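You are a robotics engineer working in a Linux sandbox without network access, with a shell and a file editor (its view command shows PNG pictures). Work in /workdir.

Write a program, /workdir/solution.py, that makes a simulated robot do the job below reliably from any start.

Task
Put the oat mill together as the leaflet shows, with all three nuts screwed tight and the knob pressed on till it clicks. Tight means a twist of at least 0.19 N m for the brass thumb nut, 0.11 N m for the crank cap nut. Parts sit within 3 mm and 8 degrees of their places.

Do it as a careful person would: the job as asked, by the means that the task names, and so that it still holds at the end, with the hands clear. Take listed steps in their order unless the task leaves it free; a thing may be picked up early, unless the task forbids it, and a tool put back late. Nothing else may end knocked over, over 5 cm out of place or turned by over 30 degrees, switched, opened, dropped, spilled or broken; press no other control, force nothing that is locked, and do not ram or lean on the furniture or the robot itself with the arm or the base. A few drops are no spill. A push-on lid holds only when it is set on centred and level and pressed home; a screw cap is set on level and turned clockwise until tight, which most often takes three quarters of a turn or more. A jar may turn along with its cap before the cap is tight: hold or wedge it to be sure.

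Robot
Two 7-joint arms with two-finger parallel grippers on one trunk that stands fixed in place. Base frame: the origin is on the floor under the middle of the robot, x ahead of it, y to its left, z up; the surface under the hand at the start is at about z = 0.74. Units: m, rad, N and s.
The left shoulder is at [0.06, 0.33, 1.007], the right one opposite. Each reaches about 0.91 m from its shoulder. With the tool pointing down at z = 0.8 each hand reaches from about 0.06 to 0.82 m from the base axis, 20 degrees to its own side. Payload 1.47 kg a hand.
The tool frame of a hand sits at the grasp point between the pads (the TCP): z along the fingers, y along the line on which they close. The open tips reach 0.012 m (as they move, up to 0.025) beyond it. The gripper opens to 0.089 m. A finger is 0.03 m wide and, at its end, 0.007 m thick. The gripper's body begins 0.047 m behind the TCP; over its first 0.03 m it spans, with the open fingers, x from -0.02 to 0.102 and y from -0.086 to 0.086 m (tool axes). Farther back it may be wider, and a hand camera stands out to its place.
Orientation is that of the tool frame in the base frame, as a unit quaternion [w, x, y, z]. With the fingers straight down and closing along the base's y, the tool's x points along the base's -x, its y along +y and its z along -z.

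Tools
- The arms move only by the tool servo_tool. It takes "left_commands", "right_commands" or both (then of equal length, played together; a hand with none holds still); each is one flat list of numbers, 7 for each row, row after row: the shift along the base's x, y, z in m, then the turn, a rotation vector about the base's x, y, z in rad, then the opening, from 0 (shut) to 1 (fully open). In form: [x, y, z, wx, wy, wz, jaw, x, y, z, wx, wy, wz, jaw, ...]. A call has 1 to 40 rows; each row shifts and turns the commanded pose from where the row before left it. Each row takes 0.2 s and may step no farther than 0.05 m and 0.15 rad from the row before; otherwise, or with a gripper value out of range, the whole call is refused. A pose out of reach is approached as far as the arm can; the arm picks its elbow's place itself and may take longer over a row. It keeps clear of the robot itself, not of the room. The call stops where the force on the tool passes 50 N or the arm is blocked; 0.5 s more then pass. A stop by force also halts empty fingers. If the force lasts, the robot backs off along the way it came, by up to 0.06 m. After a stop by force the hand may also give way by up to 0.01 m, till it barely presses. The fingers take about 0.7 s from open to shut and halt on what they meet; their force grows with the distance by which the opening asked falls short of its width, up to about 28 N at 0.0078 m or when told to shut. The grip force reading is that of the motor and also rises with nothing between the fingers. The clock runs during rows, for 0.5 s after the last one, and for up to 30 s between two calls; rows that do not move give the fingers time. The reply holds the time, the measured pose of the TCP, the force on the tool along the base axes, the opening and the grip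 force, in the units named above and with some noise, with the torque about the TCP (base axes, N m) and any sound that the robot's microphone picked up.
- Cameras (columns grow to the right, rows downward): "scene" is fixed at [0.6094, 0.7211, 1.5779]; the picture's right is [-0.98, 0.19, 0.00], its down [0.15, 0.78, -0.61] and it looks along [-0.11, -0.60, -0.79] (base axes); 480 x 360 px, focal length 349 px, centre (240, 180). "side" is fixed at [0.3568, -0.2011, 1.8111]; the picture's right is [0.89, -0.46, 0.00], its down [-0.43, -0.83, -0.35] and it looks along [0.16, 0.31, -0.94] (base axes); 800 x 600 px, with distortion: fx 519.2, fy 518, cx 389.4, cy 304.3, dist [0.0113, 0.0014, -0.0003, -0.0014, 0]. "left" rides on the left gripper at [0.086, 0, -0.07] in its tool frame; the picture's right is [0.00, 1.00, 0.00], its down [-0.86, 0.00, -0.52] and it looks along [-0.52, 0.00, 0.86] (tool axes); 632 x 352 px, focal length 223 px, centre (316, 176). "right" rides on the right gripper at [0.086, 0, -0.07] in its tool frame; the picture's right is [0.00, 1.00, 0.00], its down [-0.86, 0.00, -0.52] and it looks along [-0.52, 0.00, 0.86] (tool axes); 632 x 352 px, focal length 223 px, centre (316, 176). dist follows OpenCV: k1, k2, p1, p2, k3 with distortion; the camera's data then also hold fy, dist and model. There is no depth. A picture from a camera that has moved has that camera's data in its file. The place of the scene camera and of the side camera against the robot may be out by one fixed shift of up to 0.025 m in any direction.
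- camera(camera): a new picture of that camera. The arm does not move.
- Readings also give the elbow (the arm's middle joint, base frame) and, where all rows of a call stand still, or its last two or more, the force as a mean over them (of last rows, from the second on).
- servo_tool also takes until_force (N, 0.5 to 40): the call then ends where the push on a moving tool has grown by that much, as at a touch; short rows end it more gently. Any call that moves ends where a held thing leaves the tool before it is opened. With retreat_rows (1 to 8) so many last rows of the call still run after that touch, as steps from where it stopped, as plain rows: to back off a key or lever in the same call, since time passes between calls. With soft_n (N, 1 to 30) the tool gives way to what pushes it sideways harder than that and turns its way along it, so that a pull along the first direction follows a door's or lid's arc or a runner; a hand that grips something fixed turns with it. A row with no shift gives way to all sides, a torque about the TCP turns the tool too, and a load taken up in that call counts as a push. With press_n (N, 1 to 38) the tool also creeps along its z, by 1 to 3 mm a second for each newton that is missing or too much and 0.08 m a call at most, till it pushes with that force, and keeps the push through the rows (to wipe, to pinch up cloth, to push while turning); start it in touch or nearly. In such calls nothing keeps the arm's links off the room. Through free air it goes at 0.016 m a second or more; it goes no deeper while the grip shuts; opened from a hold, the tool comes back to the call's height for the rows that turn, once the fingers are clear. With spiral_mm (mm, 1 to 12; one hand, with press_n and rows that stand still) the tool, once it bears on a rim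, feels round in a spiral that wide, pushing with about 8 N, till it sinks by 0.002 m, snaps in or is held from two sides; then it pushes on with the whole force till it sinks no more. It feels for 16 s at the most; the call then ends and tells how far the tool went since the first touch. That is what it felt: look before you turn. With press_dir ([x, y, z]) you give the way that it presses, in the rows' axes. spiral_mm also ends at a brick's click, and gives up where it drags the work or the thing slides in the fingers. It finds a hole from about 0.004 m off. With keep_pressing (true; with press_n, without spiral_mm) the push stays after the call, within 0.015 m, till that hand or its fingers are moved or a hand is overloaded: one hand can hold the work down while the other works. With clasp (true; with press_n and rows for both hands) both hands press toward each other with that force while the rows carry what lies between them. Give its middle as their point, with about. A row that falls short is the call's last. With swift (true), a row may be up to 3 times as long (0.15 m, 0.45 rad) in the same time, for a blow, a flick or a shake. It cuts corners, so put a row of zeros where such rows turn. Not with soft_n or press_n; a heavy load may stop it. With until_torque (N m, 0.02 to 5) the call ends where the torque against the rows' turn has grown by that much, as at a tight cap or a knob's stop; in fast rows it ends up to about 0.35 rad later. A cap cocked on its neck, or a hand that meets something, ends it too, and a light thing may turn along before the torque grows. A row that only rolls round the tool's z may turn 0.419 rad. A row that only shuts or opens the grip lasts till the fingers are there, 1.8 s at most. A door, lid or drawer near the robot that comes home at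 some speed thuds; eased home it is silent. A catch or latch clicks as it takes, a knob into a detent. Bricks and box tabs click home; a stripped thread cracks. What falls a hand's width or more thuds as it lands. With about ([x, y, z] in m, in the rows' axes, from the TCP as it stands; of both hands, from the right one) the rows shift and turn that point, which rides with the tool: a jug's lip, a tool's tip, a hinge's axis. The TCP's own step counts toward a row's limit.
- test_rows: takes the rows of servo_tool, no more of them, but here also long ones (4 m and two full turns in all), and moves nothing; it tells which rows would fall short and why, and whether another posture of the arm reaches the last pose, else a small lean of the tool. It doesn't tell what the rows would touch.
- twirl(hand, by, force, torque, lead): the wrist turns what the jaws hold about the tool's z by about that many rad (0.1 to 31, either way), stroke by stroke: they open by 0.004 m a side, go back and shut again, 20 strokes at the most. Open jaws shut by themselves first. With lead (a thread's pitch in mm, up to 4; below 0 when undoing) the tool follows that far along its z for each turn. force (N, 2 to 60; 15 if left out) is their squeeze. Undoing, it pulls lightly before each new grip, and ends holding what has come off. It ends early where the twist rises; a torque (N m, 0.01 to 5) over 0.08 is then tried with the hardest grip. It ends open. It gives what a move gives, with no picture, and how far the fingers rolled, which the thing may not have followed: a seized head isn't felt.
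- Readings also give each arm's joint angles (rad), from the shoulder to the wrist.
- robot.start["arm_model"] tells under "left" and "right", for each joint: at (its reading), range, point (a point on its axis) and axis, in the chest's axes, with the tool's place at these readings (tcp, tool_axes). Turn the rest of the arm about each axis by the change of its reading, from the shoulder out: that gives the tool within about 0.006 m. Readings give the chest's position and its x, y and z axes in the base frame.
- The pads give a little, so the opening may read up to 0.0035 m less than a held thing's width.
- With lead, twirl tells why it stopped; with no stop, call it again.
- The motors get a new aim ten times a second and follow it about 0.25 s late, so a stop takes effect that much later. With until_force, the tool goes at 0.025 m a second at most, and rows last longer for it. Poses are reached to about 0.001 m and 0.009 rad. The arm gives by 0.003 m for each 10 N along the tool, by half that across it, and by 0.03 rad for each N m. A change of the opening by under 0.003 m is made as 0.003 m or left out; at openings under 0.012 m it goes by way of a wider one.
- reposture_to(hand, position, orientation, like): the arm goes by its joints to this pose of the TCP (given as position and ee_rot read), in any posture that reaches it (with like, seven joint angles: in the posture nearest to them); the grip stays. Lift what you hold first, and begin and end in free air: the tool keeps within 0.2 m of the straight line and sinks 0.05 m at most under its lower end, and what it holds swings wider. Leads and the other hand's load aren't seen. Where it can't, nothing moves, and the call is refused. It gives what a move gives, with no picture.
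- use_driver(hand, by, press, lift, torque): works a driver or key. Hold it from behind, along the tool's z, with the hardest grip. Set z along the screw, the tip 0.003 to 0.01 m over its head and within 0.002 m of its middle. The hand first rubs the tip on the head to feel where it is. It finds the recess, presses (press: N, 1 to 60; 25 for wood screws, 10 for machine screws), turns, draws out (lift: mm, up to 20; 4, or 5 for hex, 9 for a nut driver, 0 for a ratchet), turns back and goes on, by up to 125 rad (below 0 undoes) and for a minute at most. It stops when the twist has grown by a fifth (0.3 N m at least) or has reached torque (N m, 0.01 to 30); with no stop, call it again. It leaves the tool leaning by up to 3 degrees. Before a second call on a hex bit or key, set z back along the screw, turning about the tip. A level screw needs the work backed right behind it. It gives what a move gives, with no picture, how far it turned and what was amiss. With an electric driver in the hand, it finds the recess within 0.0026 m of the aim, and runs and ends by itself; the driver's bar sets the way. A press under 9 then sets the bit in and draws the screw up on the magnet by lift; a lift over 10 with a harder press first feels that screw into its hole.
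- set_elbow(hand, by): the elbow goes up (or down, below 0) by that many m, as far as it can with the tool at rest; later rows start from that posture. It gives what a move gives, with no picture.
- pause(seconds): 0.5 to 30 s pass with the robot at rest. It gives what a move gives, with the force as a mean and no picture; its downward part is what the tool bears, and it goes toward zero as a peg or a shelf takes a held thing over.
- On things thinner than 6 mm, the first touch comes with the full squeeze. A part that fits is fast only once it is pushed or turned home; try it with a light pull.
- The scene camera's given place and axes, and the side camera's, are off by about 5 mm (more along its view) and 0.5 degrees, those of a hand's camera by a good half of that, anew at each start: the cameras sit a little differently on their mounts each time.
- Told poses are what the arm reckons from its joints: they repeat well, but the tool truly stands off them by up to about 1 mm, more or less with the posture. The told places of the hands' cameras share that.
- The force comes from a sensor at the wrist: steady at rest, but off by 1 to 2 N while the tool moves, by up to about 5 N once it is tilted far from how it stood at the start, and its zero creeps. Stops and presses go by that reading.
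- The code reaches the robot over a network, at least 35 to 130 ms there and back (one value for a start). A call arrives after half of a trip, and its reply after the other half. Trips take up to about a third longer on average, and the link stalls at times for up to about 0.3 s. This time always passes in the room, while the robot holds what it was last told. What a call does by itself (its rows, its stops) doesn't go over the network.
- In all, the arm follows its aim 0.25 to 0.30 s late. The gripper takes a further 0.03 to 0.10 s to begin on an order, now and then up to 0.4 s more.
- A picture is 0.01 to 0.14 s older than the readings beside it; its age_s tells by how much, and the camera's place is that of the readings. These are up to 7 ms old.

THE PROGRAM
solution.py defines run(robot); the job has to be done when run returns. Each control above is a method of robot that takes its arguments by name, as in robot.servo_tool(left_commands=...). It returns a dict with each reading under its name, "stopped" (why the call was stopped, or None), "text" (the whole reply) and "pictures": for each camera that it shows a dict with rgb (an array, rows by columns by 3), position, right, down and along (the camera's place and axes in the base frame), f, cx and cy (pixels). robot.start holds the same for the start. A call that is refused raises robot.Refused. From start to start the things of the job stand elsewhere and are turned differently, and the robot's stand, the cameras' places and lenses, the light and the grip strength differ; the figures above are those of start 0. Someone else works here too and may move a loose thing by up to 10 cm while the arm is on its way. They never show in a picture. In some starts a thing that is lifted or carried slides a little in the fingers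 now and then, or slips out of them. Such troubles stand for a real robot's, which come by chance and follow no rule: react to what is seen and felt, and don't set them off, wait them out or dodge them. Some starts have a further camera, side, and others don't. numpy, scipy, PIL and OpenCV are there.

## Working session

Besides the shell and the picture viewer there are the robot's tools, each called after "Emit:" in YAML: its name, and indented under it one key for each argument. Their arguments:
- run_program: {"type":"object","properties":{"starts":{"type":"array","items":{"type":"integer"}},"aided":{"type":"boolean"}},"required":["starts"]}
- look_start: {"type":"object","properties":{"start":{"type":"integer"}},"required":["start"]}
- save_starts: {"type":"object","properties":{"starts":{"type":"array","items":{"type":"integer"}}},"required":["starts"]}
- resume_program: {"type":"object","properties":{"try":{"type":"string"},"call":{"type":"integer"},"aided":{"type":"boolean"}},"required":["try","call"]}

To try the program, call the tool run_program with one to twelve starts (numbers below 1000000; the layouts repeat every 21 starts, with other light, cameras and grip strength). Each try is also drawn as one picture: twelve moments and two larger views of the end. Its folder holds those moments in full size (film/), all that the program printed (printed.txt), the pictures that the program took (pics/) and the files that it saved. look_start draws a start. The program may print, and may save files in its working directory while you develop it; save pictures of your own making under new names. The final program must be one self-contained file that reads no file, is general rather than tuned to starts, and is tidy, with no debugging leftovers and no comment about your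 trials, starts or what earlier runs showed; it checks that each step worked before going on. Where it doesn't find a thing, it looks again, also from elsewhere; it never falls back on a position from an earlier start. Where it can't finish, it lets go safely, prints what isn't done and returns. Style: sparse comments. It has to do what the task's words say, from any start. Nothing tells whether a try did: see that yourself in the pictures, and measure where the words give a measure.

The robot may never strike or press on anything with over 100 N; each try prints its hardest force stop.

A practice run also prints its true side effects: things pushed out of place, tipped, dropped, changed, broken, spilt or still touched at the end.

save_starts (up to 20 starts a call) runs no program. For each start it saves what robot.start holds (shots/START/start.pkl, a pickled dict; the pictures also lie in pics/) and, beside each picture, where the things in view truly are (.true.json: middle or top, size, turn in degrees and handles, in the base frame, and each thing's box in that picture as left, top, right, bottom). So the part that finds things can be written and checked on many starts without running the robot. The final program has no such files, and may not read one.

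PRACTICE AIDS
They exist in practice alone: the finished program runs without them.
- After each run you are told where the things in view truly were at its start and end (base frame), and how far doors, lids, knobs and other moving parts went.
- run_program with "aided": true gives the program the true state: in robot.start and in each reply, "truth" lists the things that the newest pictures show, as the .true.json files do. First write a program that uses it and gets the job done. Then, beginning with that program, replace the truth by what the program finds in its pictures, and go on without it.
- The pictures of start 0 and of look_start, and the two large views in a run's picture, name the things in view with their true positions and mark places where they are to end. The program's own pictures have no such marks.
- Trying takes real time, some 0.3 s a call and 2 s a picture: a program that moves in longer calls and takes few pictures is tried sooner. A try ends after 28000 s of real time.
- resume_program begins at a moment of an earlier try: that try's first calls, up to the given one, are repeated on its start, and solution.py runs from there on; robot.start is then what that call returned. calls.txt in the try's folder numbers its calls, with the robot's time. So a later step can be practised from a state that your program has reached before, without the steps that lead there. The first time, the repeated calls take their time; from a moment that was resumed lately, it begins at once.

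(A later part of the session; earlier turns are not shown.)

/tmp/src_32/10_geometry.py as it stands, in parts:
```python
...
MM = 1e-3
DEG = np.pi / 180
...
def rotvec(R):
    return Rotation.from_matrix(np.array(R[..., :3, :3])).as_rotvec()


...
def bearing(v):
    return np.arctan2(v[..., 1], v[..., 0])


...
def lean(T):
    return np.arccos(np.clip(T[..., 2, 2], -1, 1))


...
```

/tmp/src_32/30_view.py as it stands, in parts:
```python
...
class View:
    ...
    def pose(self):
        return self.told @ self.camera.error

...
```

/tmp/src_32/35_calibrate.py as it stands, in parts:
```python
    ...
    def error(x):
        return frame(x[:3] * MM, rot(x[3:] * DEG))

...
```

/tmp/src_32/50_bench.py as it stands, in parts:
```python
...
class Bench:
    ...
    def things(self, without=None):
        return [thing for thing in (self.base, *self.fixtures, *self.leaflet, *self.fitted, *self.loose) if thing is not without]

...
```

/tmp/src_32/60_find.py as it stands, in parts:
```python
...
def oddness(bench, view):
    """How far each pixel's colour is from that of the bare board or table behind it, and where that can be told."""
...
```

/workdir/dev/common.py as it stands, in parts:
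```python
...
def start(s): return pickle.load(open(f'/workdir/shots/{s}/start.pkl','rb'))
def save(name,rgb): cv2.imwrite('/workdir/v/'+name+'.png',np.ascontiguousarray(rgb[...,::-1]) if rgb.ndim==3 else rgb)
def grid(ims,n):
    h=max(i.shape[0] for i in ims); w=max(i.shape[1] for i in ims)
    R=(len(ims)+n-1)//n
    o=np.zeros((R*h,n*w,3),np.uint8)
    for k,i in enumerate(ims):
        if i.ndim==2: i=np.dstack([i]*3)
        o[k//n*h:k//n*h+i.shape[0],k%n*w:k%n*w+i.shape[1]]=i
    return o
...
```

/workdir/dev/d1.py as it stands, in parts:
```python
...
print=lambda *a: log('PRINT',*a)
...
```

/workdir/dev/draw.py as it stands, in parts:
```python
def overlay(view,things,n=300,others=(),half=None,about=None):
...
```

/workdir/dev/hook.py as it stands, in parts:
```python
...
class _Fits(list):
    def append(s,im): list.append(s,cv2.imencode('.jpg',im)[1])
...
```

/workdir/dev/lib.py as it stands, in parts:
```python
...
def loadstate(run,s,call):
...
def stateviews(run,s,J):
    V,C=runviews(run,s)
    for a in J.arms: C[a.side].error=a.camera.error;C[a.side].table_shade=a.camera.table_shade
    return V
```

View /workdir/runs/032_start74/film.png

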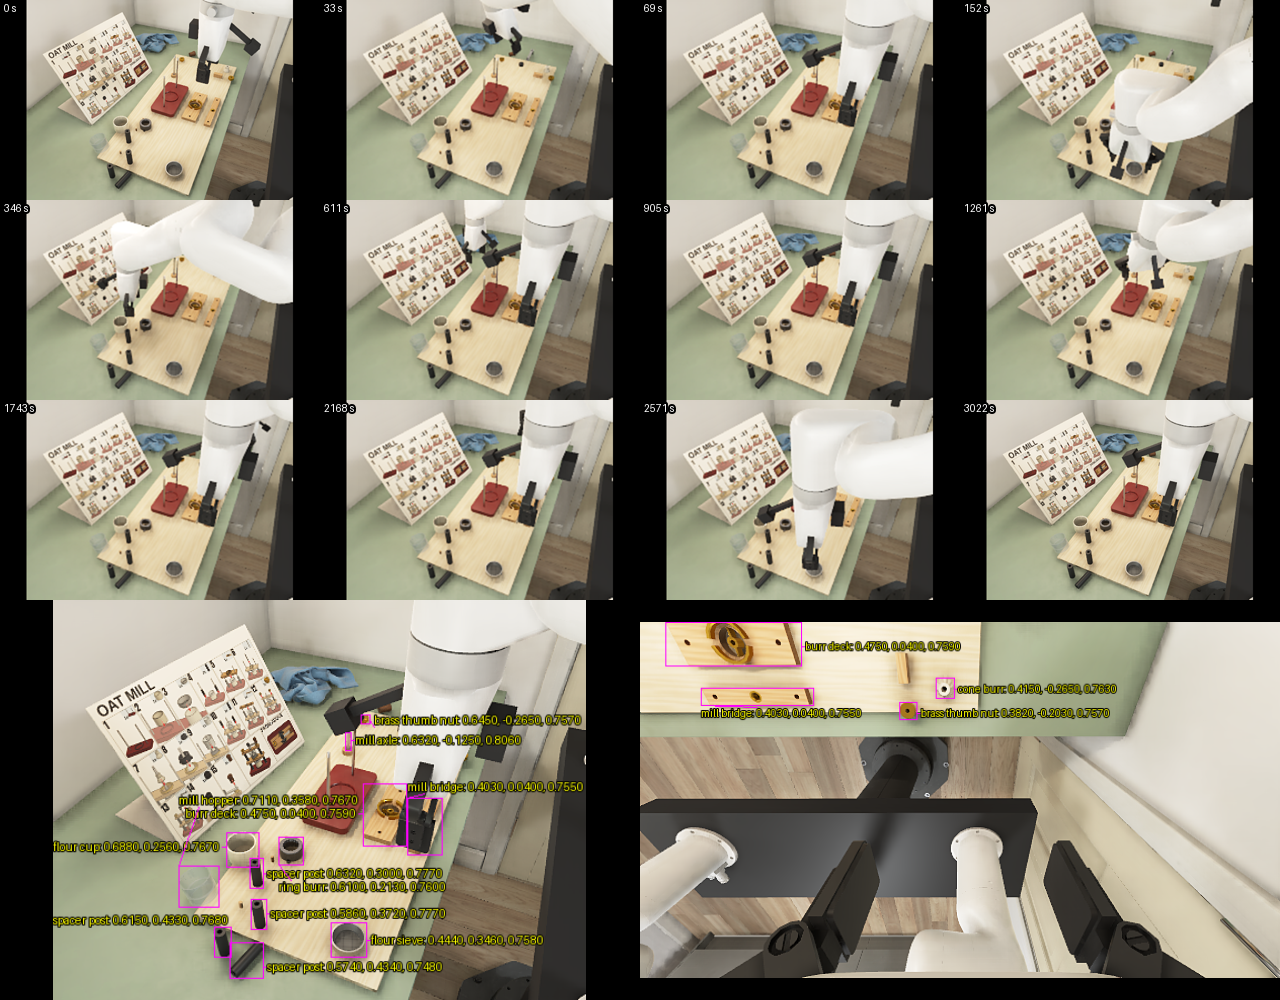

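```bash
cd /workdir/dev && grep -v "repos\|servo" ../runs/032_start74/log.txt </dev/null | head -40 | cut -c1-200; ls ../runs/032_start74/ | head -20
```

```text
  #1 2s l set_e {'by': 0.1} -> [ 412.4  210.5 1059.8] F [0.2 0.  0.2] w88.8 {'left hand out of reach, approached as far as the arm can': 'row 1'} 
  #3 6s r set_e {'by': 0.1} -> [ 447.3 -118.6 1031.2] F [-0.2  0.   0.2] w88.8 {'right hand out of reach, approached as far as the arm can': 'row 1'} 
SEARCH v0:26 None  thum 0.83[ 644 -265  756] thum 0.78[ 644 -265  756] thum 0.61[479  39 755]
  here bridge take_stock [31] 0.63 0.6 
  here spacer post take_stock [27, 29, 30, 31] 0.81 0.7 
FOUND spacer post 0.88 [585.9 372.2 748.2 yaw -174.2 lean 0.7@-107]
SEARCH v26:32 [0.44 0.35 0.74]  knob 0.42[418 604 752] knob 0.41[426 608 756] burr 0.43[522 113 778]
  here thumb nut take_stock [33, 34, 35] 1.02 0.7 
  here cap nut take_stock [32, 33, 34, 35, 36, 37] 1.06 0.7 
  here crank take_stock [32, 33, 34, 35, 36, 37] 1.18 0.9 
FOUND knob 1.11 [628.2 -337.1 752.2 yaw -142.4 lean 85.6@-136]
FOUND axle 1.20 [632.2 -125.9 749.5 yaw -158.3 lean 1.9@46]
FOUND thumb nut 1.43 [644.9 -265.7 749.1 yaw 180.0 lean 3.5@23]
FOUND cone burr 1.26 [415.9 -264.7 749.5 yaw -128.0 lean 0.8@-92]
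SEARCH v32:38 [ 0.62 -0.35  0.74]  flou 0.45[ 742 -602  767] flou 0.44[ 739 -601  768] hopp 0.99[ 403 -235  781]
  here bridge take_stock [39, 40] 0.98 0.6 
  here thumb nut take_stock [38, 39, 40, 41, 42, 43] 1.31 0.6 
  here cap nut take_stock [39, 40, 41, 43] 1.05 0.8 
  here crank take_stock [38, 41, 42, 43] 1.24 0.2 
  here knob take_stock [38, 41, 43] 1.02 0.3 
  here axle take_stock [39] 1.44 0.2 
  here thumb nut take_stock [39, 42, 43] 1.17 0.7 
  here cone burr take_stock [38, 39, 40, 41, 42, 43] 1.16 0.7 
FOUND burr deck 1.16 [476.0 39.8 749.2 yaw 89.8 lean 0.3@171]
SEARCH v38:44 [ 0.4  -0.24  0.74]  hopp 0.41[393 -38 777] flou 0.60[459 -33 778] flou 0.41[576 -52 775]
  here spacer post take_stock [44, 46, 48] 0.82 1.0 
  here spacer post take_stock [44, 45, 46, 47, 48, 49] 0.82 0.9 
FOUND spacer post 0.96 [568.4 406.0 747.0 yaw 77.6 lean 89.9@78]
FOUND spacer post 0.82 [615.4 431.4 739.0 yaw -174.2 lean 0.5@96]
SEARCH v44:50 [0.62 0.43 0.74]  flou 0.60[441 345 755] flou 0.59[445 345 759] flou 0.58[444 345 758]
  here bridge take_stock [52, 53, 55] 0.91 0.6 
  here spacer post take_stock [50, 51, 52, 53, 54, 55] 0.86 0.9 
  here spacer post take_stock [50, 51, 52, 53, 55] 0.86 0.9 
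  here burr deck take_stock [52, 53, 54, 55] 0.98 1.7 
  here spacer post take_stock [50, 51, 53] 0.79 1.5 
  here spacer post take_stock [50, 51, 53] 0.78 0.7 
SEARCH v50:56 [0.61 0.21 0.74] ['flour cup', 'flour sieve', 'ring burr', 'hopper'] flou 0.62[697 583 768] flou 0.52[684 259 765] flou 0.49[687 253 768]
  here thumb nut take_stock [56, 57, 58, 59, 60, 61] 1.20 0.3 
  here cap nut take_stock [56, 57, 58, 60] 1.02 0.8 
  here crank take_stock [57, 60, 61] 1.19 0.6 
calls.txt
film
film.png
fits.pkl
log.txt
pics
printed.txt
solution.py
state1000.pkl
state337.pkl
state439.pkl
state519.pkl
state685.pkl
state767.pkl
state920.pkl
views.pkl
```

```bash
cd /workdir && cat src/60_find.py
```

```text
# Finding parts

CELL = 3 * MM

Look = collections.namedtuple("Look", "tints edges filled")
LOOKS = {DECK: Look((0.18, 0.01, -0.17), 0.49, 0.75),
         BRIDGE: Look((0.19, -0.01, -0.18), 0.58, 0.7),
         NUT: Look((0.27, -0.35, -0.75), 0.52, 1),
         KNOB: Look((0.36, -0.63, -0.18), 0.6, 0.95),
         RING: Look((0.11, -0.82, 0.04), 0.58, 0.95),
         CAP: Look((0.14, -0.88, 0.03), 0.75, 1),
         POST: Look((0.16, -1.01, -0.03), 0.68, 0.9),
         CUP: Look((0.12, -0.12, -0.04), 0.46, 0.55),
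         SIEVE: Look((0.07, -0.31, 0.07), 0.44, 0.85),
         AXLE: Look((0.1, -0.05, 0.01), 0.35, 0.65),
         CRANK: Look((0.08, -0.16, 0.06), 0.36, 0.8),
         CONE: Look((0.07, 0.08, 0.06), 0.4, 0.55),
         HOPPER: Look((0.05, 0.04, 0.04), 0.29, 0.3)}
ROUNDS = ((2, 0.9), (4, 0.9), (9, 0.85), (16, 0.7))
NUDGES = np.array(list(itertools.product((-2, 2), (-2, 2), (-3, 3)))) * MM

Sighting = collections.namedtuple("Sighting", "rating thing")


def by_rating(entry):
    return entry[0]


def clearness(shape, T, views, others=()):
    return agreement(shape, T, views, others) / LOOKS[shape].edges


def likeness(shape, tints):
    usual = np.array(LOOKS[shape].tints)
    return 1 / (1 + norm((tints - usual) / ([0.1, 0.3, 0.1] + 0.25 * abs(usual))) ** 4)


def scan(shape, turns, spots, views, ground=None):
    """For each turn of the shape, its best match with the pictures when its middle is at one of the spots."""
    middle = spots.mean(0)
    for R in turns:
        T = frame(middle, R) @ frame(-shape.centre)
        shifts = spots - middle
        if ground:
            low = apply(T, shape.hull)
            low = low[low[:, 2] < low[:, 2].min() + 0.01]
            shifts[:, 2] = (ground(low + shifts[:, None]) - low[:, 2]).max(1)
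            lift = shifts[:, 2].mean() * EZ
            T, shifts = shifted(T, lift), shifts - lift
        total, count = np.zeros(len(spots)), 10
        for view in views:
            points, _, normals, _ = view.edges(shape, T)
            if len(points):
                every = slice(None, None, 1 + len(points) // 70)
                grain = sample(view.soft_grain, view.pixels(points[every] + shifts[:, None]))
                weights = balanced(normals[every], np.ones(grain.shape[1]))
                total += grain.reshape(len(spots), -1) @ (weights[:, None] * doubled(normals[every])).ravel()
                count += weights.sum()
        yield total.max() / count, shifted(T, shifts[total.argmax()])


def oddness(bench, view):
    """How far each pixel's colour is from that of the bare board or table behind it, and where that can be told."""
    height, width = view.free.shape
    rays = np.float32(view.rays(np.mgrid[:width, :height].T.reshape(-1, 2))).reshape(height, width, 3)
    behind = view.eye + rays * ((bench.board.pose[2, 3] - view.eye[2]) / np.minimum(rays[..., 2:], -1e-3))
    known = bench.on_table(behind, -0.01) & (view.free > 0) & (rays[..., 2] < -0.4)
    level = known.copy()
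    for card in bench.leaflet:
        at = view.pixels(card.skin)
        at = at[(abs(at) < 900).all(1)]
        if len(at):
            level &= cv2.fillConvexPoly(np.ones_like(view.free), cv2.convexHull(np.int32(at)), 0) > 0
    tints = bench.tints(view) * np.float32([12, 3.5, 10])
    odd = np.ones((height, width), np.float32)
    known &= level | (tints[..., 1] < -0.7)
    for part in (level & bench.on_board(behind), level & ~bench.on_board(behind)):
        if part.sum() < 2000:
            known &= ~part
            continue
        bare = np.median(tints[part], axis=0)
        for tolerance in (1.5, 0.6):
            weight = np.float32(part * (np.exp(-(norm(tints - bare) / tolerance) ** 2) + 1e-3))[..., None]
            blend = cv2.blur(cv2.blur(np.dstack([tints * weight, weight]), (71, 71)), (71, 71))
            bare = blend[..., :3] / np.maximum(blend[..., 3:], 1e-9)
        odd[part] = norm(tints - bare)[part]
    return np.dstack([np.minimum(cv2.blur(odd, (3, 3)), 1), np.float32(known)])


@functools.lru_cache(None)
def attitudes(shape):
    """Turns in which the shape may rest: about upright, lying or upside down, and propped up."""
    step = min(0.35, (4 if shape is AXLE else 7) * MM / shape.radius)
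    if shape.long:
        rolls, pitches = np.arange(-180, 180, 22.5) * DEG, (0, 14 * DEG) if shape is CRANK else (0,)
        angles = itertools.product(spread(0, shape.period, 0.7 * step), pitches, rolls)
    else:
        tilts = np.array([0, 92]) * DEG if shape is AXLE else np.linspace(0, np.pi, 1 + 2 * round(np.pi / 2 / step))
        angles = [(yaw, tilt, 0) for tilt in tilts for yaw in spread(0, 2 * np.pi, step / (np.sin(tilt) + 1e-6))]
    turns = Rotation.from_euler("ZYX", list(angles)).as_matrix()
    turns = turns[lean(turns) < (91 if shape in REVERSIBLE else 181) * DEG]
    kinds = np.where(lean(turns) < 32 * DEG, 0, np.where(abs(wrap(lean(turns), np.pi / 2)) < 15 * DEG, 1, 2))
    return [turns[kinds == kind] for kind in np.unique(kinds)]


def best_views(views, point, count):
    """The nearest pictures of the point, from different sides."""
    views = [view for view in views if view.shows(point + 0.012 * np.r_[np.eye(3), -np.eye(3)]).all()]
    ways = np.array([view.eye - point for view in views]).reshape(-1, 3)
    costs, chosen = norm(ways), []
    for _ in range(min(count, len(views))):
        k = costs.argmin()
        chosen.append(views[k])
        costs *= 1 + np.exp(-(norm(unit(ways) - unit(ways[k])) / 0.3) ** 2)
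        costs[k] = np.inf
    return chosen


def aligned(shape, T, views, others=()):
    """The pose slid along a slender part and turned about a keyed one until its ends, lugs or flats match best."""
    def best(options):
        return max(T @ options, key=lambda option: agreement(shape, option, views, others))

    if shape.long or shape is AXLE:
        T = best(frame(np.arange(-12, 13, 1.5)[:, None] * MM * (EX if shape.long else EZ)))
    if shape.period and not shape.long:
        T = best(spin(np.arange(0, shape.period, 4 * DEG)))
    return T


class Search:
    """Looks for parts where the pictures show something of their colour that no known thing explains."""

    def __init__(self, bench, views, focus=None):
        self.bench, self.views, self.focus = bench, views, focus
        self.odd = [packed(oddness(bench, view)) for view in views]
        self.tints = [packed(bench.tints(view)) for view in views]
        self.spots = lattice((0.15, -0.75), (1, 0.75), CELL)
        self.spots[..., 2] = bench.ground(self.spots)
        self.layers = [self.probe(self.spots + height * MM * EZ) for height in (7, 18)]
        self.tried = {}

    def probe(self, points):
        """How much the points stand out in all pictures that show them, their colour, and how far to trust that."""
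        count = plainness = colour = 0
        for view, oddities, tints in zip(self.views, self.odd, self.tints):
            at = view.pixels(points)
            odd, known = np.moveaxis(sample(oddities, at) + 1e-6, -1, 0)
            count += known
            plainness += known / (odd + 0.05)
            colour += sample(tints, at) * known[..., None]
        return count / plainness, colour / count[..., None], count / (count + 2)

    def unexplained(self, rim):
        mask = np.ones(self.spots.shape[:2], np.uint8)
        for thing in self.bench.things():
            if thing.shape is not PEG:
                cells = np.int32((thing.skin - self.spots[0, 0])[:, 1::-1] / CELL + 0.5)
                cv2.fillConvexPoly(mask, cv2.convexHull(np.ascontiguousarray(cells)), 0)
        return ndimage.distance_transform_edt(mask) * CELL > rim

    def strangers(self):
        """Points that cover the bulky things which are no part of the mill."""
        filled, _, trust = self.layers[1]
        bulky = ndimage.binary_opening((filled * trust > 0.65) & self.unexplained(0.02), iterations=11)
        return thin_out(np.concatenate([self.spots[bulky] + height * EZ for height in (0.015, 0.04)]), 0.01)

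    def rate(self, shape, T, views, others):
        """About one where the pictures show the shape at this pose."""
        filled, _, trust = self.probe(apply(T, shape.hull - MM * unit(shape.hull - shape.centre)))
        filled = np.percentile(filled[trust > 0.3], 20) if (trust > 0.3).any() else 0
        colour = likeness(shape, np.median(self.probe(apply(T, shape.bulk))[1], axis=0))
        return (clearness(shape, T, views, others) * self.bench.soundness(shape, T)
                * min(1, filled / LOOKS[shape].filled) * min(1, 0.45 + colour))

    def match(self, shape, turns, spots):
        middle = spots.mean(0) + 0.015 * EZ
        views = best_views(self.views, middle, 10)
        if len(views) < 2:
            return Sighting(0, None)
        others = self.bench.around(Thing(shape, frame(middle)), 0.08)
        guesses = []
        for _, T in sorted(scan(shape, turns, spots, views[:4], self.bench.ground), key=lambda entry: -entry[0]):
            if len(guesses) < 2 + len(turns) ** 0.35 and all(norm(apply(T - other, shape.hull)).max() > 9 * MM for other in guesses):
                guesses.append(T)
        fits = [refine(shape, T, views, leeway((6, 6, 2), 10), (3, 2, 1.5, 1), others) for T in guesses]
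        T = max(fits, key=lambda T: self.rate(shape, T, views, others))
        ways = [T] if shape in REVERSIBLE else [T, reversed_pose(shape, T)]
        fits = [refine(shape, aligned(shape, T, views, others), views, leeway(2, 5), (2, 1.5, 1), others) for T in ways]
        doubt = 0.3 if self.focus is None else 0.05
        T = max(fits, key=lambda T: support(shape, T, views, others) @ [1, -0.12]
                * self.bench.soundness(shape, T) * (1 - doubt * (lean(T) > 135 * DEG)))
        rating = self.rate(shape, T, views, others)
        for nudge in NUDGES:
            if 0.25 < rating < 0.95:
                other = shifted(turned(T, nudge[2] / shape.radius * EZ, apply(T, shape.centre)), nudge * [1, 1, 0])
                other = refine(shape, other, views, leeway((3, 3, 1), 5), (2, 1.5, 1), others)
                rating, T = max((rating, T), (self.rate(shape, other, views, others), other), key=by_rating)
        return Sighting(rating * (not self.bench.is_taken(Thing(shape, T))), Thing(shape, T))

    def leads(self, shape):
        """Kinds of attitude and spots at which to try the shape, the likeliest first."""
        promise = np.max([filled * trust * likeness(shape, tints) for filled, tints, trust in self.layers], axis=0)
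        promise = cv2.GaussianBlur(promise * self.unexplained(3 * MM), (0, 0), 0.6 * shape.box[1, 1] / CELL)
        if shape.long or shape is AXLE:
            offsets = lattice([-shape.radius] * 2, [shape.radius] * 2, CELL)
            bars = [np.float32((abs(offsets @ way) < CELL) & (norm(offsets) < shape.radius)) for way in heading(circle(20) / 2)]
            promise = np.max([cv2.filter2D(promise, -1, bar / bar.sum()) for bar in bars], axis=0)
        leads = [(0, 0, self.bench.fixtures[0].pose[None, :3, 3])] if shape is AXLE else []
        for rank in range(1, 15):
            peak = self.focus if rank == 1 and self.focus is not None else self.spots.reshape(-1, 3)[promise.argmax()]
            distance = norm((self.spots - peak)[..., :2])
            distance -= distance.min()
            promise[distance < 12 * MM + 0.5 * shape.radius] = 0
            leads += [(rank * (1, 1.5, 4.5)[kind], kind, self.spots[distance < (16 if kind else 12) * MM + 0.3 * shape.radius])
                      for kind in range(len(attitudes(shape)))]
        return [lead[1:] for lead in sorted(leads, key=lambda lead: lead[0])]

    def is_sure(self, sighting):
        """Anything but a plain, upright part has to be seen from near by."""
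        near = self.focus is not None and norm((sighting.thing.centre - self.focus)[:2]) < 0.06
        return near or (sighting.rating > 0.85 and lean(sighting.thing.pose) < 20 * DEG)

    def accept(self, thing):
        self.bench.loose.append(Thing(thing.shape, self.bench.levelled(thing.shape, thing.pose)))
        for key, (rating, other) in self.tried.items():
            if rating and self.bench.is_taken(other):
                self.tried[key] = Sighting(0, None)

    def find(self, shapes):
        """Adds the shapes that it is sure of to the bench's loose things, and returns sightings of the rest."""
        missing = sorted(shapes, key=list(LOOKS).index)
        for tries, least in ROUNDS:
            for shape in list(missing):
                for kind, spots in self.leads(shape)[:tries]:
                    key = shape, kind, spots.tobytes()
                    if key not in self.tried and not any(map(self.is_sure, self.sightings(shape, 0.9))):
                        self.tried[key] = self.match(shape, attitudes(shape)[kind], spots)
                for sighting in filter(self.is_sure, self.sightings(shape, least)[:missing.count(shape)]):
                    self.accept(sighting.thing)
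                    missing.remove(shape)
                    break
        return [sighting for shape in set(missing) for sighting in self.sightings(shape, 0.4)]

    def sightings(self, shape, least):
        return sorted((entry for key, entry in self.tried.items() if key[0] is shape and entry.rating > least),
                      key=by_rating, reverse=True)
```

```bash
cd /workdir/dev && cat draw.py | head -40; python - <<'E'
from lib import *
J=loadstate(32,74,337);b=J.bench
print('base',b.base.pose[:3,3],'board',b.board.pose[:3,3],bearing(b.board.pose[:3,0])/DEG,'table',b.table,'extent',b.extent)
for a in J.arms: print(a.side,a.camera.error[:3,3]/MM,rotvec(a.camera.error)/DEG,a.camera.table_shade)
print([ (t.pose[:3,3]) for t in b.leaflet])
for t in b.loose: print(t.shape.name,np.round(t.centre,4),round(lean(t.pose)/DEG))
V=stateviews(32,74,J)
ims=[]
for k in (0,1,2,9,10,12):
    v=V[k];ims.append(overlay(v,b.things()+[b.board]))
    o=oddness(b,v);ims.append(cv2.resize(np.uint8(np.dstack([o[...,0]*o[...,1]]*2+[1-o[...,1]])*255),ims[-1].shape[1::-1]))
save('a',cv2.resize(grid(ims,4),(1800,750)))
E
```

```text
def overlay(view,things,n=300,others=(),half=None,about=None):
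    sh,T=things[0]
    X=apply(T,sh.centre) if about is None else about; half=half or sh.radius*1.15
    P=view.pose;a=unit(X-P[:3,3]);r=unit(-P[:3,0]+a*(a@P[:3,0]));d=np.cross(a,r);D=norm(X-P[:3,3])
    g=np.linspace(-half,half,n);U,W=np.meshgrid(g,g)
    im=sample(view.rgb,view.pixels(X+U[...,None]*r+W[...,None]*d),cv2.INTER_CUBIC).copy()
    for k,(sh,T) in enumerate(things):
        q=view.edges(sh,T,others)[0]-P[:3,3]
        for u,v in zip((q@r)/(q@a)*D,(q@d)/(q@a)*D):
            if max(abs(u),abs(v))<half: cv2.circle(im,(int((u/half+1)/2*(n-1)*16),int((v/half+1)/2*(n-1)*16)),9,[(0,255,255),(255,0,255)][min(k,1)],-1,cv2.LINE_AA,4)
    return im
def pp(T): return f'[{T[0,3]*1e3:.1f} {T[1,3]*1e3:.1f} {T[2,3]*1e3:.1f} yaw {bearing(T[:3,0])/DEG:.1f} lean {lean(T)/DEG:.1f}@{bearing(T[:3,2])/DEG:.0f}]'
base [0.5825 0.0394 0.7486] board [0.5377 0.0395 0.7487] -90.02539166207029 table 0.7396963726395789 extent [[-0.945 -0.205]
 [ 0.635  0.595]]
left [-0.5593  0.1476 -0.543 ] [0.1698 0.1125 0.1031] [-0.0001  5.5701 -0.0013]
right [-0.1748 -0.1366 -2.4909] [ 0.0012 -0.1871  0.0653] [-0.0166  5.0081 -0.2018]
[array([0.7718, 0.0755, 0.7397])]
bridge [0.404  0.0401 0.7544] 4
thumb nut [ 0.3823 -0.2035  0.7567] 0
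cap nut [ 0.5426 -0.2658  0.7577] 0
crank [ 0.5283 -0.3726  0.7523] 15
spacer post [0.6324 0.3001 0.7767] 0
spacer post [0.5858 0.3719 0.7767] 0
knob [ 0.6161 -0.3489  0.7535] 86
axle [ 0.6335 -0.1246  0.806 ] 2
thumb nut [ 0.6454 -0.2656  0.7567] 0
cone burr [ 0.4159 -0.2648  0.7627] 0
burr deck [0.4759 0.0398 0.7587] 0
spacer post [0.5742 0.4334 0.7471] 90
spacer post [0.6154 0.4317 0.7677] 0
ring burr [0.6091 0.2083 0.7596] 0Traceback (most recent call last):
  File "<stdin>", line 10, in <module>
  File "<string>", line 2, in overlay
TypeError: cannot unpack non-iterable Thing object
```

```bash
cd /workdir/dev && python - <<'E'
from lib import *
J=loadstate(32,74,337);b=J.bench
V=stateviews(32,74,J)
ims=[]
for k in (0,1,9,10,12,20):
    v=V[k];ims.append(v.rgb)
    o=oddness(b,v);print(k,v.camera.table_shade);ims.append(np.uint8(np.dstack([o[...,0]*o[...,1]]*2+[1-o[...,1]])*255))
save('a',cv2.resize(grid(ims,4),(1800,750)))
E
```

```text
0 [-0.0002  5.5695 -0.0786]
1 [-0.      5.5701 -0.0066]
9 [-0.      5.5701 -0.003 ]
10 [-0.      5.57   -0.0172]
12 [-0.      5.5702 -0.0008]
20 [ 0.0049  5.2006 -0.1735]
```

View /workdir/v/a.png

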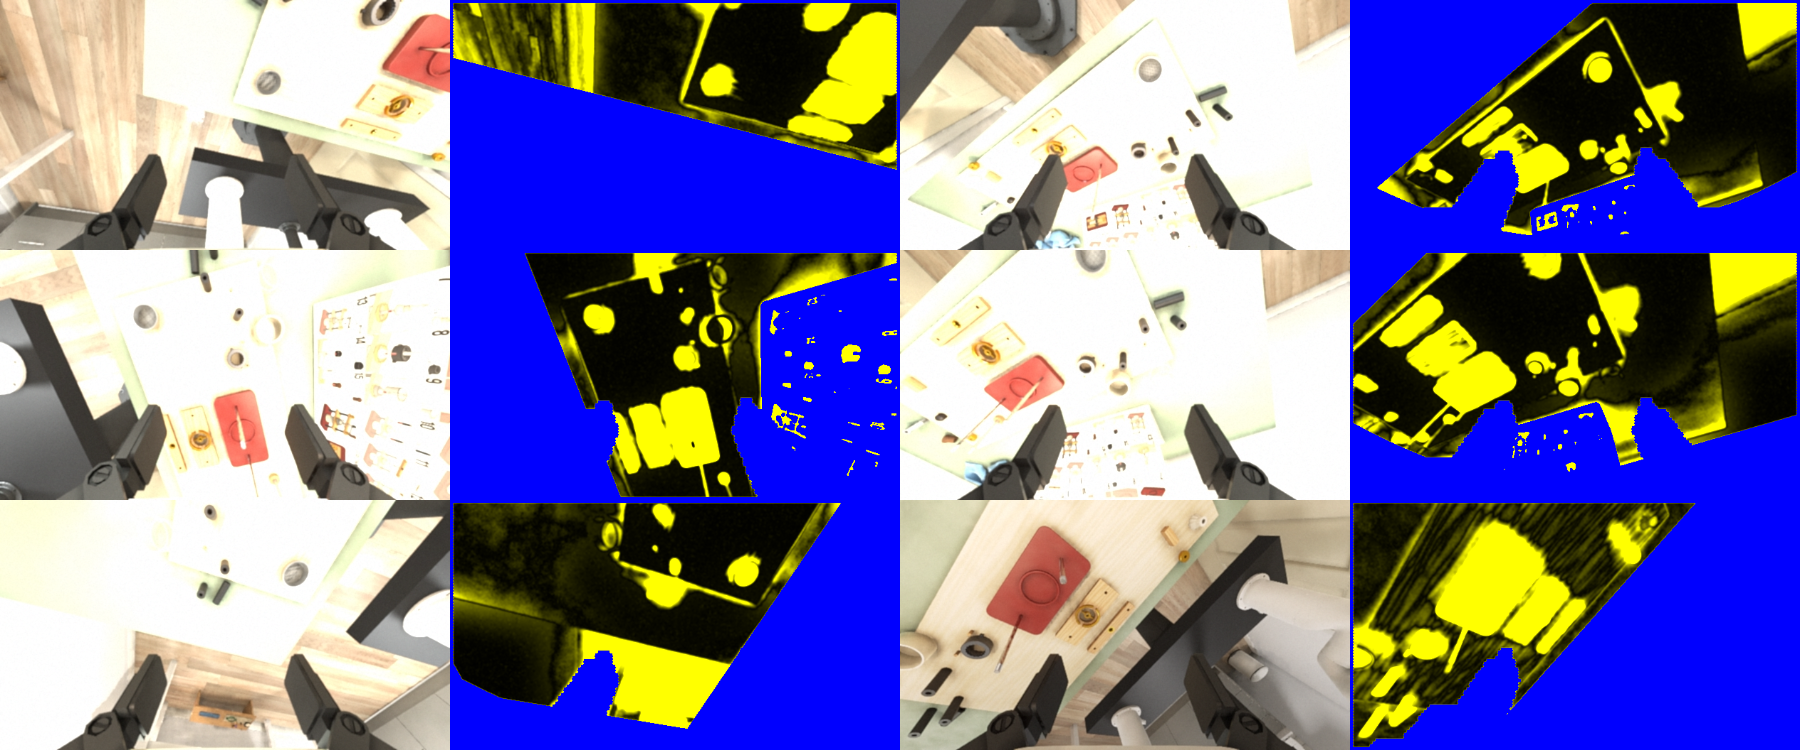

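```bash
cd /workdir/dev && cat common.py | head -40; ls ../shots | tr '\n' ' '; ls ../runs/032_start74/pics | head -8; python - <<'E'
from lib import *
import re
for d in sorted(glob.glob('/workdir/runs/0[23]*_start*')):
    if d.endswith('.link'): continue
    st=sorted(glob.glob(d+'/state*.pkl'))
    if not st: continue
    run,s=map(int,re.findall(r'(\d+)_start(\d+)',d)[0])
    if run<27: continue
    try:
        J=loadstate(run,s,int(re.findall(r'state(\d+)',st[0])[0]))
        print(run,s,[int(np.exp(a.camera.table_shade[1])-8) for a in J.arms],end=' | ')
    except Exception as e: print(run,s,'x',end=' | ')
E
```

```text
import os;os.environ["OPENBLAS_NUM_THREADS"]="1"
import json,pickle,glob,numpy as np,cv2
def truth(s):
    out=[]
    for f in sorted(glob.glob(f'/workdir/shots/{s}/pics/*.true.json')):
        for t in json.load(open(f))['things']:
            c=t.get('centre') or t.get('top')
            if not any(o['name']==t['name'] and (o.get('centre') or o.get('top'))==c for o in out): out.append(t)
    return sorted(out,key=lambda t:t['name'])
def start(s): return pickle.load(open(f'/workdir/shots/{s}/start.pkl','rb'))
def save(name,rgb): cv2.imwrite('/workdir/v/'+name+'.png',np.ascontiguousarray(rgb[...,::-1]) if rgb.ndim==3 else rgb)
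def grid(ims,n):
    h=max(i.shape[0] for i in ims); w=max(i.shape[1] for i in ims)
    R=(len(ims)+n-1)//n
    o=np.zeros((R*h,n*w,3),np.uint8)
    for k,i in enumerate(ims):
        if i.ndim==2: i=np.dstack([i]*3)
        o[k//n*h:k//n*h+i.shape[0],k%n*w:k%n*w+i.shape[1]]=i
    return o
def L(run,n): return pickle.load(open(glob.glob(f'/workdir/runs/{run:03d}_*/{n}.pkl')[0],'rb'))
def proj(p,X):
    d=np.asarray(X,float)-p['position']; z=d@p['along']
    return np.stack([p['cx']+p['f']*(d@p['right'])/z,p['cy']+p['f']*(d@p['down'])/z],-1)
def rect(p,X,half=.04,n=400,interp=cv2.INTER_CUBIC):
    """virtual camera looking at X, upright"""
    X=np.array(X,float); a=X-p['position']; D=np.linalg.norm(a); a/=D
    r=-p['right']+a*(a@p['right']); r/=np.linalg.norm(r); d=np.cross(a,r)
    g=np.linspace(-half,half,n); U,V=np.meshgrid(g,g)
    uv=(proj(p,X+U[...,None]*r+V[...,None]*d)-.5).astype(np.float32)
    return cv2.remap(p['rgb'],uv[...,0],uv[...,1],interp)
def ray(p,u,v):
    d=p['along']+p['right']*(u-p['cx'])/p['f']+p['down']*(v-p['cy'])/p['f']; return p['position'],d/np.linalg.norm(d)
def tri(rs):
    A=sum(np.eye(3)-np.outer(d,d) for o,d in rs); b=sum((np.eye(3)-np.outer(d,d))@o for o,d in rs); return np.linalg.solve(A,b)
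def onz(p,u,v,z):
    o,d=ray(p,u,v); return o+d*(z-o[2])/d[2]
np.set_printoptions(suppress=True,precision=4,linewidth=170)
def plane(p,O,U,V,ur,vr,s=5,step=10):
    """rectify onto plane O+u*U+v*V (mm), with a grid"""
    u=np.arange(ur[0]*s,ur[1]*s)/s; v=np.arange(vr[0]*s,vr[1]*s)/s; A,B=np.meshgrid(u,v)
0 1 10 11 12 13 14 15 16 17 18 19 2 20 21 22 3 4 5 6 7 8 9 000_left.json
000_left.png
000_right.json
000_right.png
000_scene.json
000_scene.png
000_side.json
000_side.png
28 34 [179, 173] | 28 38 [194, 142] | 28 39 [203, 172] | 29 45 [150, 175] | 29 46 [200, 185] | 29 47 [194, 182] | 29 48 [221, 202] | 29 49 [185, 162] | 29 50 [197, 170] | 29 55 [196, 157] | 29 57 [168, 184] | 29 58 [187, 160] | 29 59 [180, 146] | 29 60 [184, 192] | 29 62 [199, 202] | 31 49 [185, 162] | 32 63 [189, 173] | 32 64 [212, 184] | 32 65 [186, 167] | 32 68 [186, 163] | 32 70 [155, 164] | 32 71 [196, 190] | 32 72 [178, 181] | 32 73 [181, 210] | 32 74 [254, 180] | 32 75 [206, 199] | 32 77 [177, 221] | 32 82 [180, 198] | 
```

```bash
cd /workdir/dev && python - <<'E'
from common import *
ims=[]
for s in (74,77,64):
    for h in ('left','right'):
        ims.append(cv2.imread(f'/workdir/runs/032_start{s}/pics/000_{h}.png')[...,::-1])
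for s in (11,):
    for h in ('left','right'): ims.append(start(s)['pictures'][h]['rgb'])
save('a',cv2.resize(grid(ims,4),(1600,446)))
import re
for d in sorted(glob.glob('/workdir/runs/0*_start*/pics/000_left.png')):
    s=int(re.findall(r'start(\d+)',d)[0])
    if s%21==11 or '032_' in d:
        print(d.split('/')[3],[ (int(cv2.imread(d.replace('left',h)).mean()),int(np.median(cv2.imread(d.replace('left',h))))) for h in('left','right')])
E
cat ../runs/032_start74/pics/000_left.json
```

```text
018_start11 [(144, 153), (161, 168)]
032_start63 [(149, 154), (134, 141)]
032_start64 [(157, 167), (156, 168)]
032_start65 [(170, 181), (153, 163)]
032_start68 [(140, 148), (145, 155)]
032_start70 [(151, 161), (152, 154)]
032_start71 [(156, 169), (152, 164)]
032_start72 [(130, 134), (143, 150)]
032_start73 [(156, 166), (170, 179)]
032_start74 [(213, 245), (155, 162)]
032_start75 [(154, 166), (155, 163)]
032_start77 [(146, 156), (182, 192)]
032_start82 [(133, 140), (162, 168)]
{"position": [0.3255, 0.2102, 1.1299], "right": [0.0024, 1.0, 0.0002], "down": [0.8544, -0.0021, 0.5195], "along": [0.5195, -0.0011, -0.8544], "f": 223.3, "cx": 316.0, "cy": 176.0, "age_s": 0.031}
```

View /workdir/v/a.png

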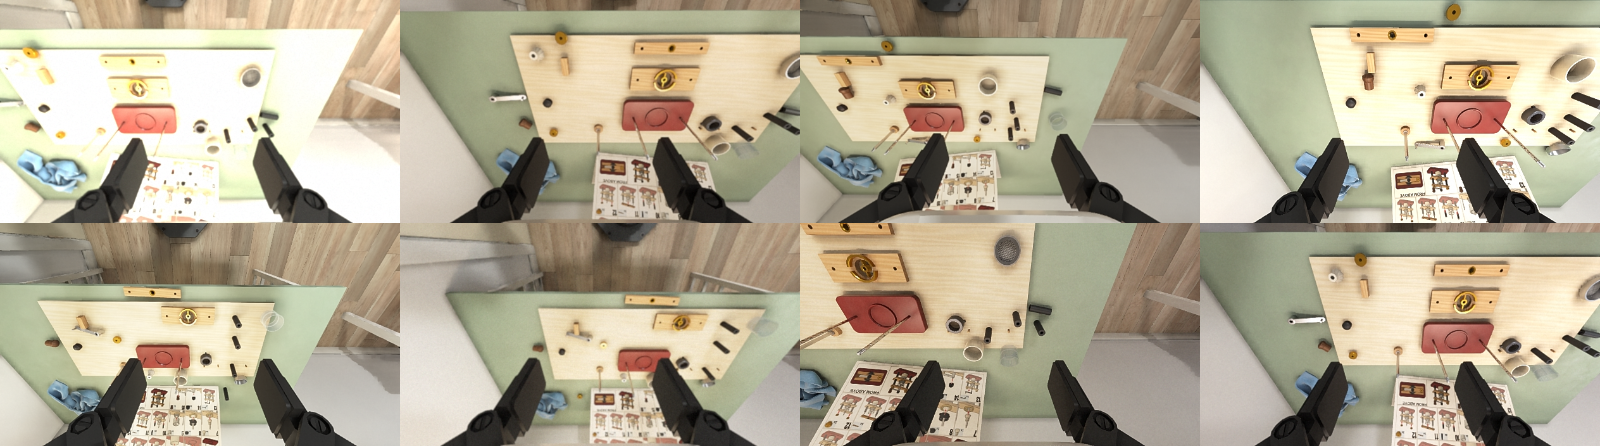

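Emit:
save_starts:
  starts: [1000,1001,1002,1003,1004,1005,1006,1007,1008,1009,1010,1011,1012,1013,1014,1015,1016,1017,1018,1019]

```text
shots/1000: start.pkl, pics/000_scene.true.json, pics/000_right.true.json, pics/000_left.true.json, pics/000_side.true.json
shots/1001: start.pkl, pics/000_scene.true.json, pics/000_right.true.json, pics/000_left.true.json, pics/000_side.true.json
shots/1002: start.pkl, pics/000_scene.true.json, pics/000_right.true.json, pics/000_left.true.json, pics/000_side.true.json
shots/1003: start.pkl, pics/000_scene.true.json, pics/000_right.true.json, pics/000_left.true.json, pics/000_side.true.json
shots/1004: start.pkl, pics/000_scene.true.json, pics/000_right.true.json, pics/000_left.true.json, pics/000_side.true.json
shots/1005: start.pkl, pics/000_scene.true.json, pics/000_right.true.json, pics/000_left.true.json, pics/000_side.true.json
shots/1006: start.pkl, pics/000_scene.true.json, pics/000_right.true.json, pics/000_left.true.json, pics/000_side.true.json
shots/1007: start.pkl, pics/000_scene.true.json, pics/000_right.true.json, pics/000_left.true.json, pics/000_side.true.json
shots/1008: start.pkl, pics/000_scene.true.json, pics/000_right.true.json, pics/000_left.true.json, pics/000_side.true.json
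shots/1009: start.pkl, pics/000_scene.true.json, pics/000_right.true.json, pics/000_left.true.json, pics/000_side.true.json
shots/1010: start.pkl, pics/000_scene.true.json, pics/000_right.true.json, pics/000_left.true.json, pics/000_side.true.json
shots/1011: start.pkl, pics/000_scene.true.json, pics/000_right.true.json, pics/000_left.true.json, pics/000_side.true.json
shots/1012: start.pkl, pics/000_scene.true.json, pics/000_right.true.json, pics/000_left.true.json, pics/000_side.true.json
shots/1013: start.pkl, pics/000_scene.true.json, pics/000_right.true.json, pics/000_left.true.json, pics/000_side.true.json
shots/1014: start.pkl, pics/000_scene.true.json, pics/000_right.true.json, pics/000_left.true.json, pics/000_side.true.json
shots/1015: start.pkl, pics/000_scene.true.json, pics/000_right.true.json, pics/000_left.true.json, pics/000_side.true.json
shots/1016: start.pkl, pics/000_scene.true.json, pics/000_right.true.json, pics/000_left.true.json, pics/000_side.true.json
shots/1017: start.pkl, pics/000_scene.true.json, pics/000_right.true.json, pics/000_left.true.json, pics/000_side.true.json
shots/1018: start.pkl, pics/000_scene.true.json, pics/000_right.true.json, pics/000_left.true.json, pics/000_side.true.json
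shots/1019: start.pkl, pics/000_scene.true.json, pics/000_right.true.json, pics/000_left.true.json, pics/000_side.true.json
```

```bash
cd /workdir/dev && cat > expo.py <<'E'
from common import *
import re
seen={}
for d in glob.glob('/workdir/runs/0*_start*/pics/000_left.png')+glob.glob('/workdir/shots/*/pics/000_left.png'):
    s=int(re.findall(r'(?:start|shots/)(\d+)',d)[0])
    if 'runs/03' in d and s in seen: continue
    seen[s]=[]
    for h in('left','right'):
        im=cv2.imread(d.replace('left',h));g=np.float32(im[...,1])
        noise=np.median(abs(cv2.Laplacian(g,-1)))
        seen[s].append((round(float((im[...,1]>250).mean()),2),int(np.median(im)),float(noise)))
rows=sorted([(v,s,h) for s in seen for v,h in zip(seen[s],'lr')])
print(len(seen),'starts');print('most clipped',rows[-12:]);print('darkest',sorted(rows,key=lambda r:r[0][1])[:6]);print('noisiest',sorted(rows,key=lambda r:r[0][2])[-6:])
E
python expo.py
```

```text
83 starts
most clipped [((0.11, 183, 5.0), 55, 'l'), ((0.12, 198, 3.0), 1008, 'l'), ((0.14, 175, 3.0), 1011, 'l'), ((0.14, 189, 3.0), 16, 'r'), ((0.16, 188, 5.0), 48, 'l'), ((0.16, 191, 5.0), 5, 'l'), ((0.16, 192, 3.0), 19, 'r'), ((0.16, 192, 3.0), 77, 'r'), ((0.18, 194, 5.0), 4, 'l'), ((0.21, 198, 5.0), 1018, 'r'), ((0.27, 203, 4.0), 1005, 'l'), ((0.55, 245, 3.0), 74, 'l')]
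darkest [((0.0, 124, 5.0), 13, 'l'), ((0.0, 125, 4.0), 22, 'l'), ((0.0, 130, 3.0), 59, 'r'), ((0.0, 132, 3.0), 1002, 'r'), ((0.0, 134, 3.0), 18, 'r'), ((0.0, 134, 3.0), 72, 'l')]
noisiest [((0.0, 163, 7.0), 15, 'l'), ((0.0, 163, 7.0), 23, 'l'), ((0.0, 171, 7.0), 1014, 'l'), ((0.0, 137, 8.0), 20, 'l'), ((0.0, 148, 8.0), 68, 'l'), ((0.01, 165, 8.0), 10, 'l')]
```

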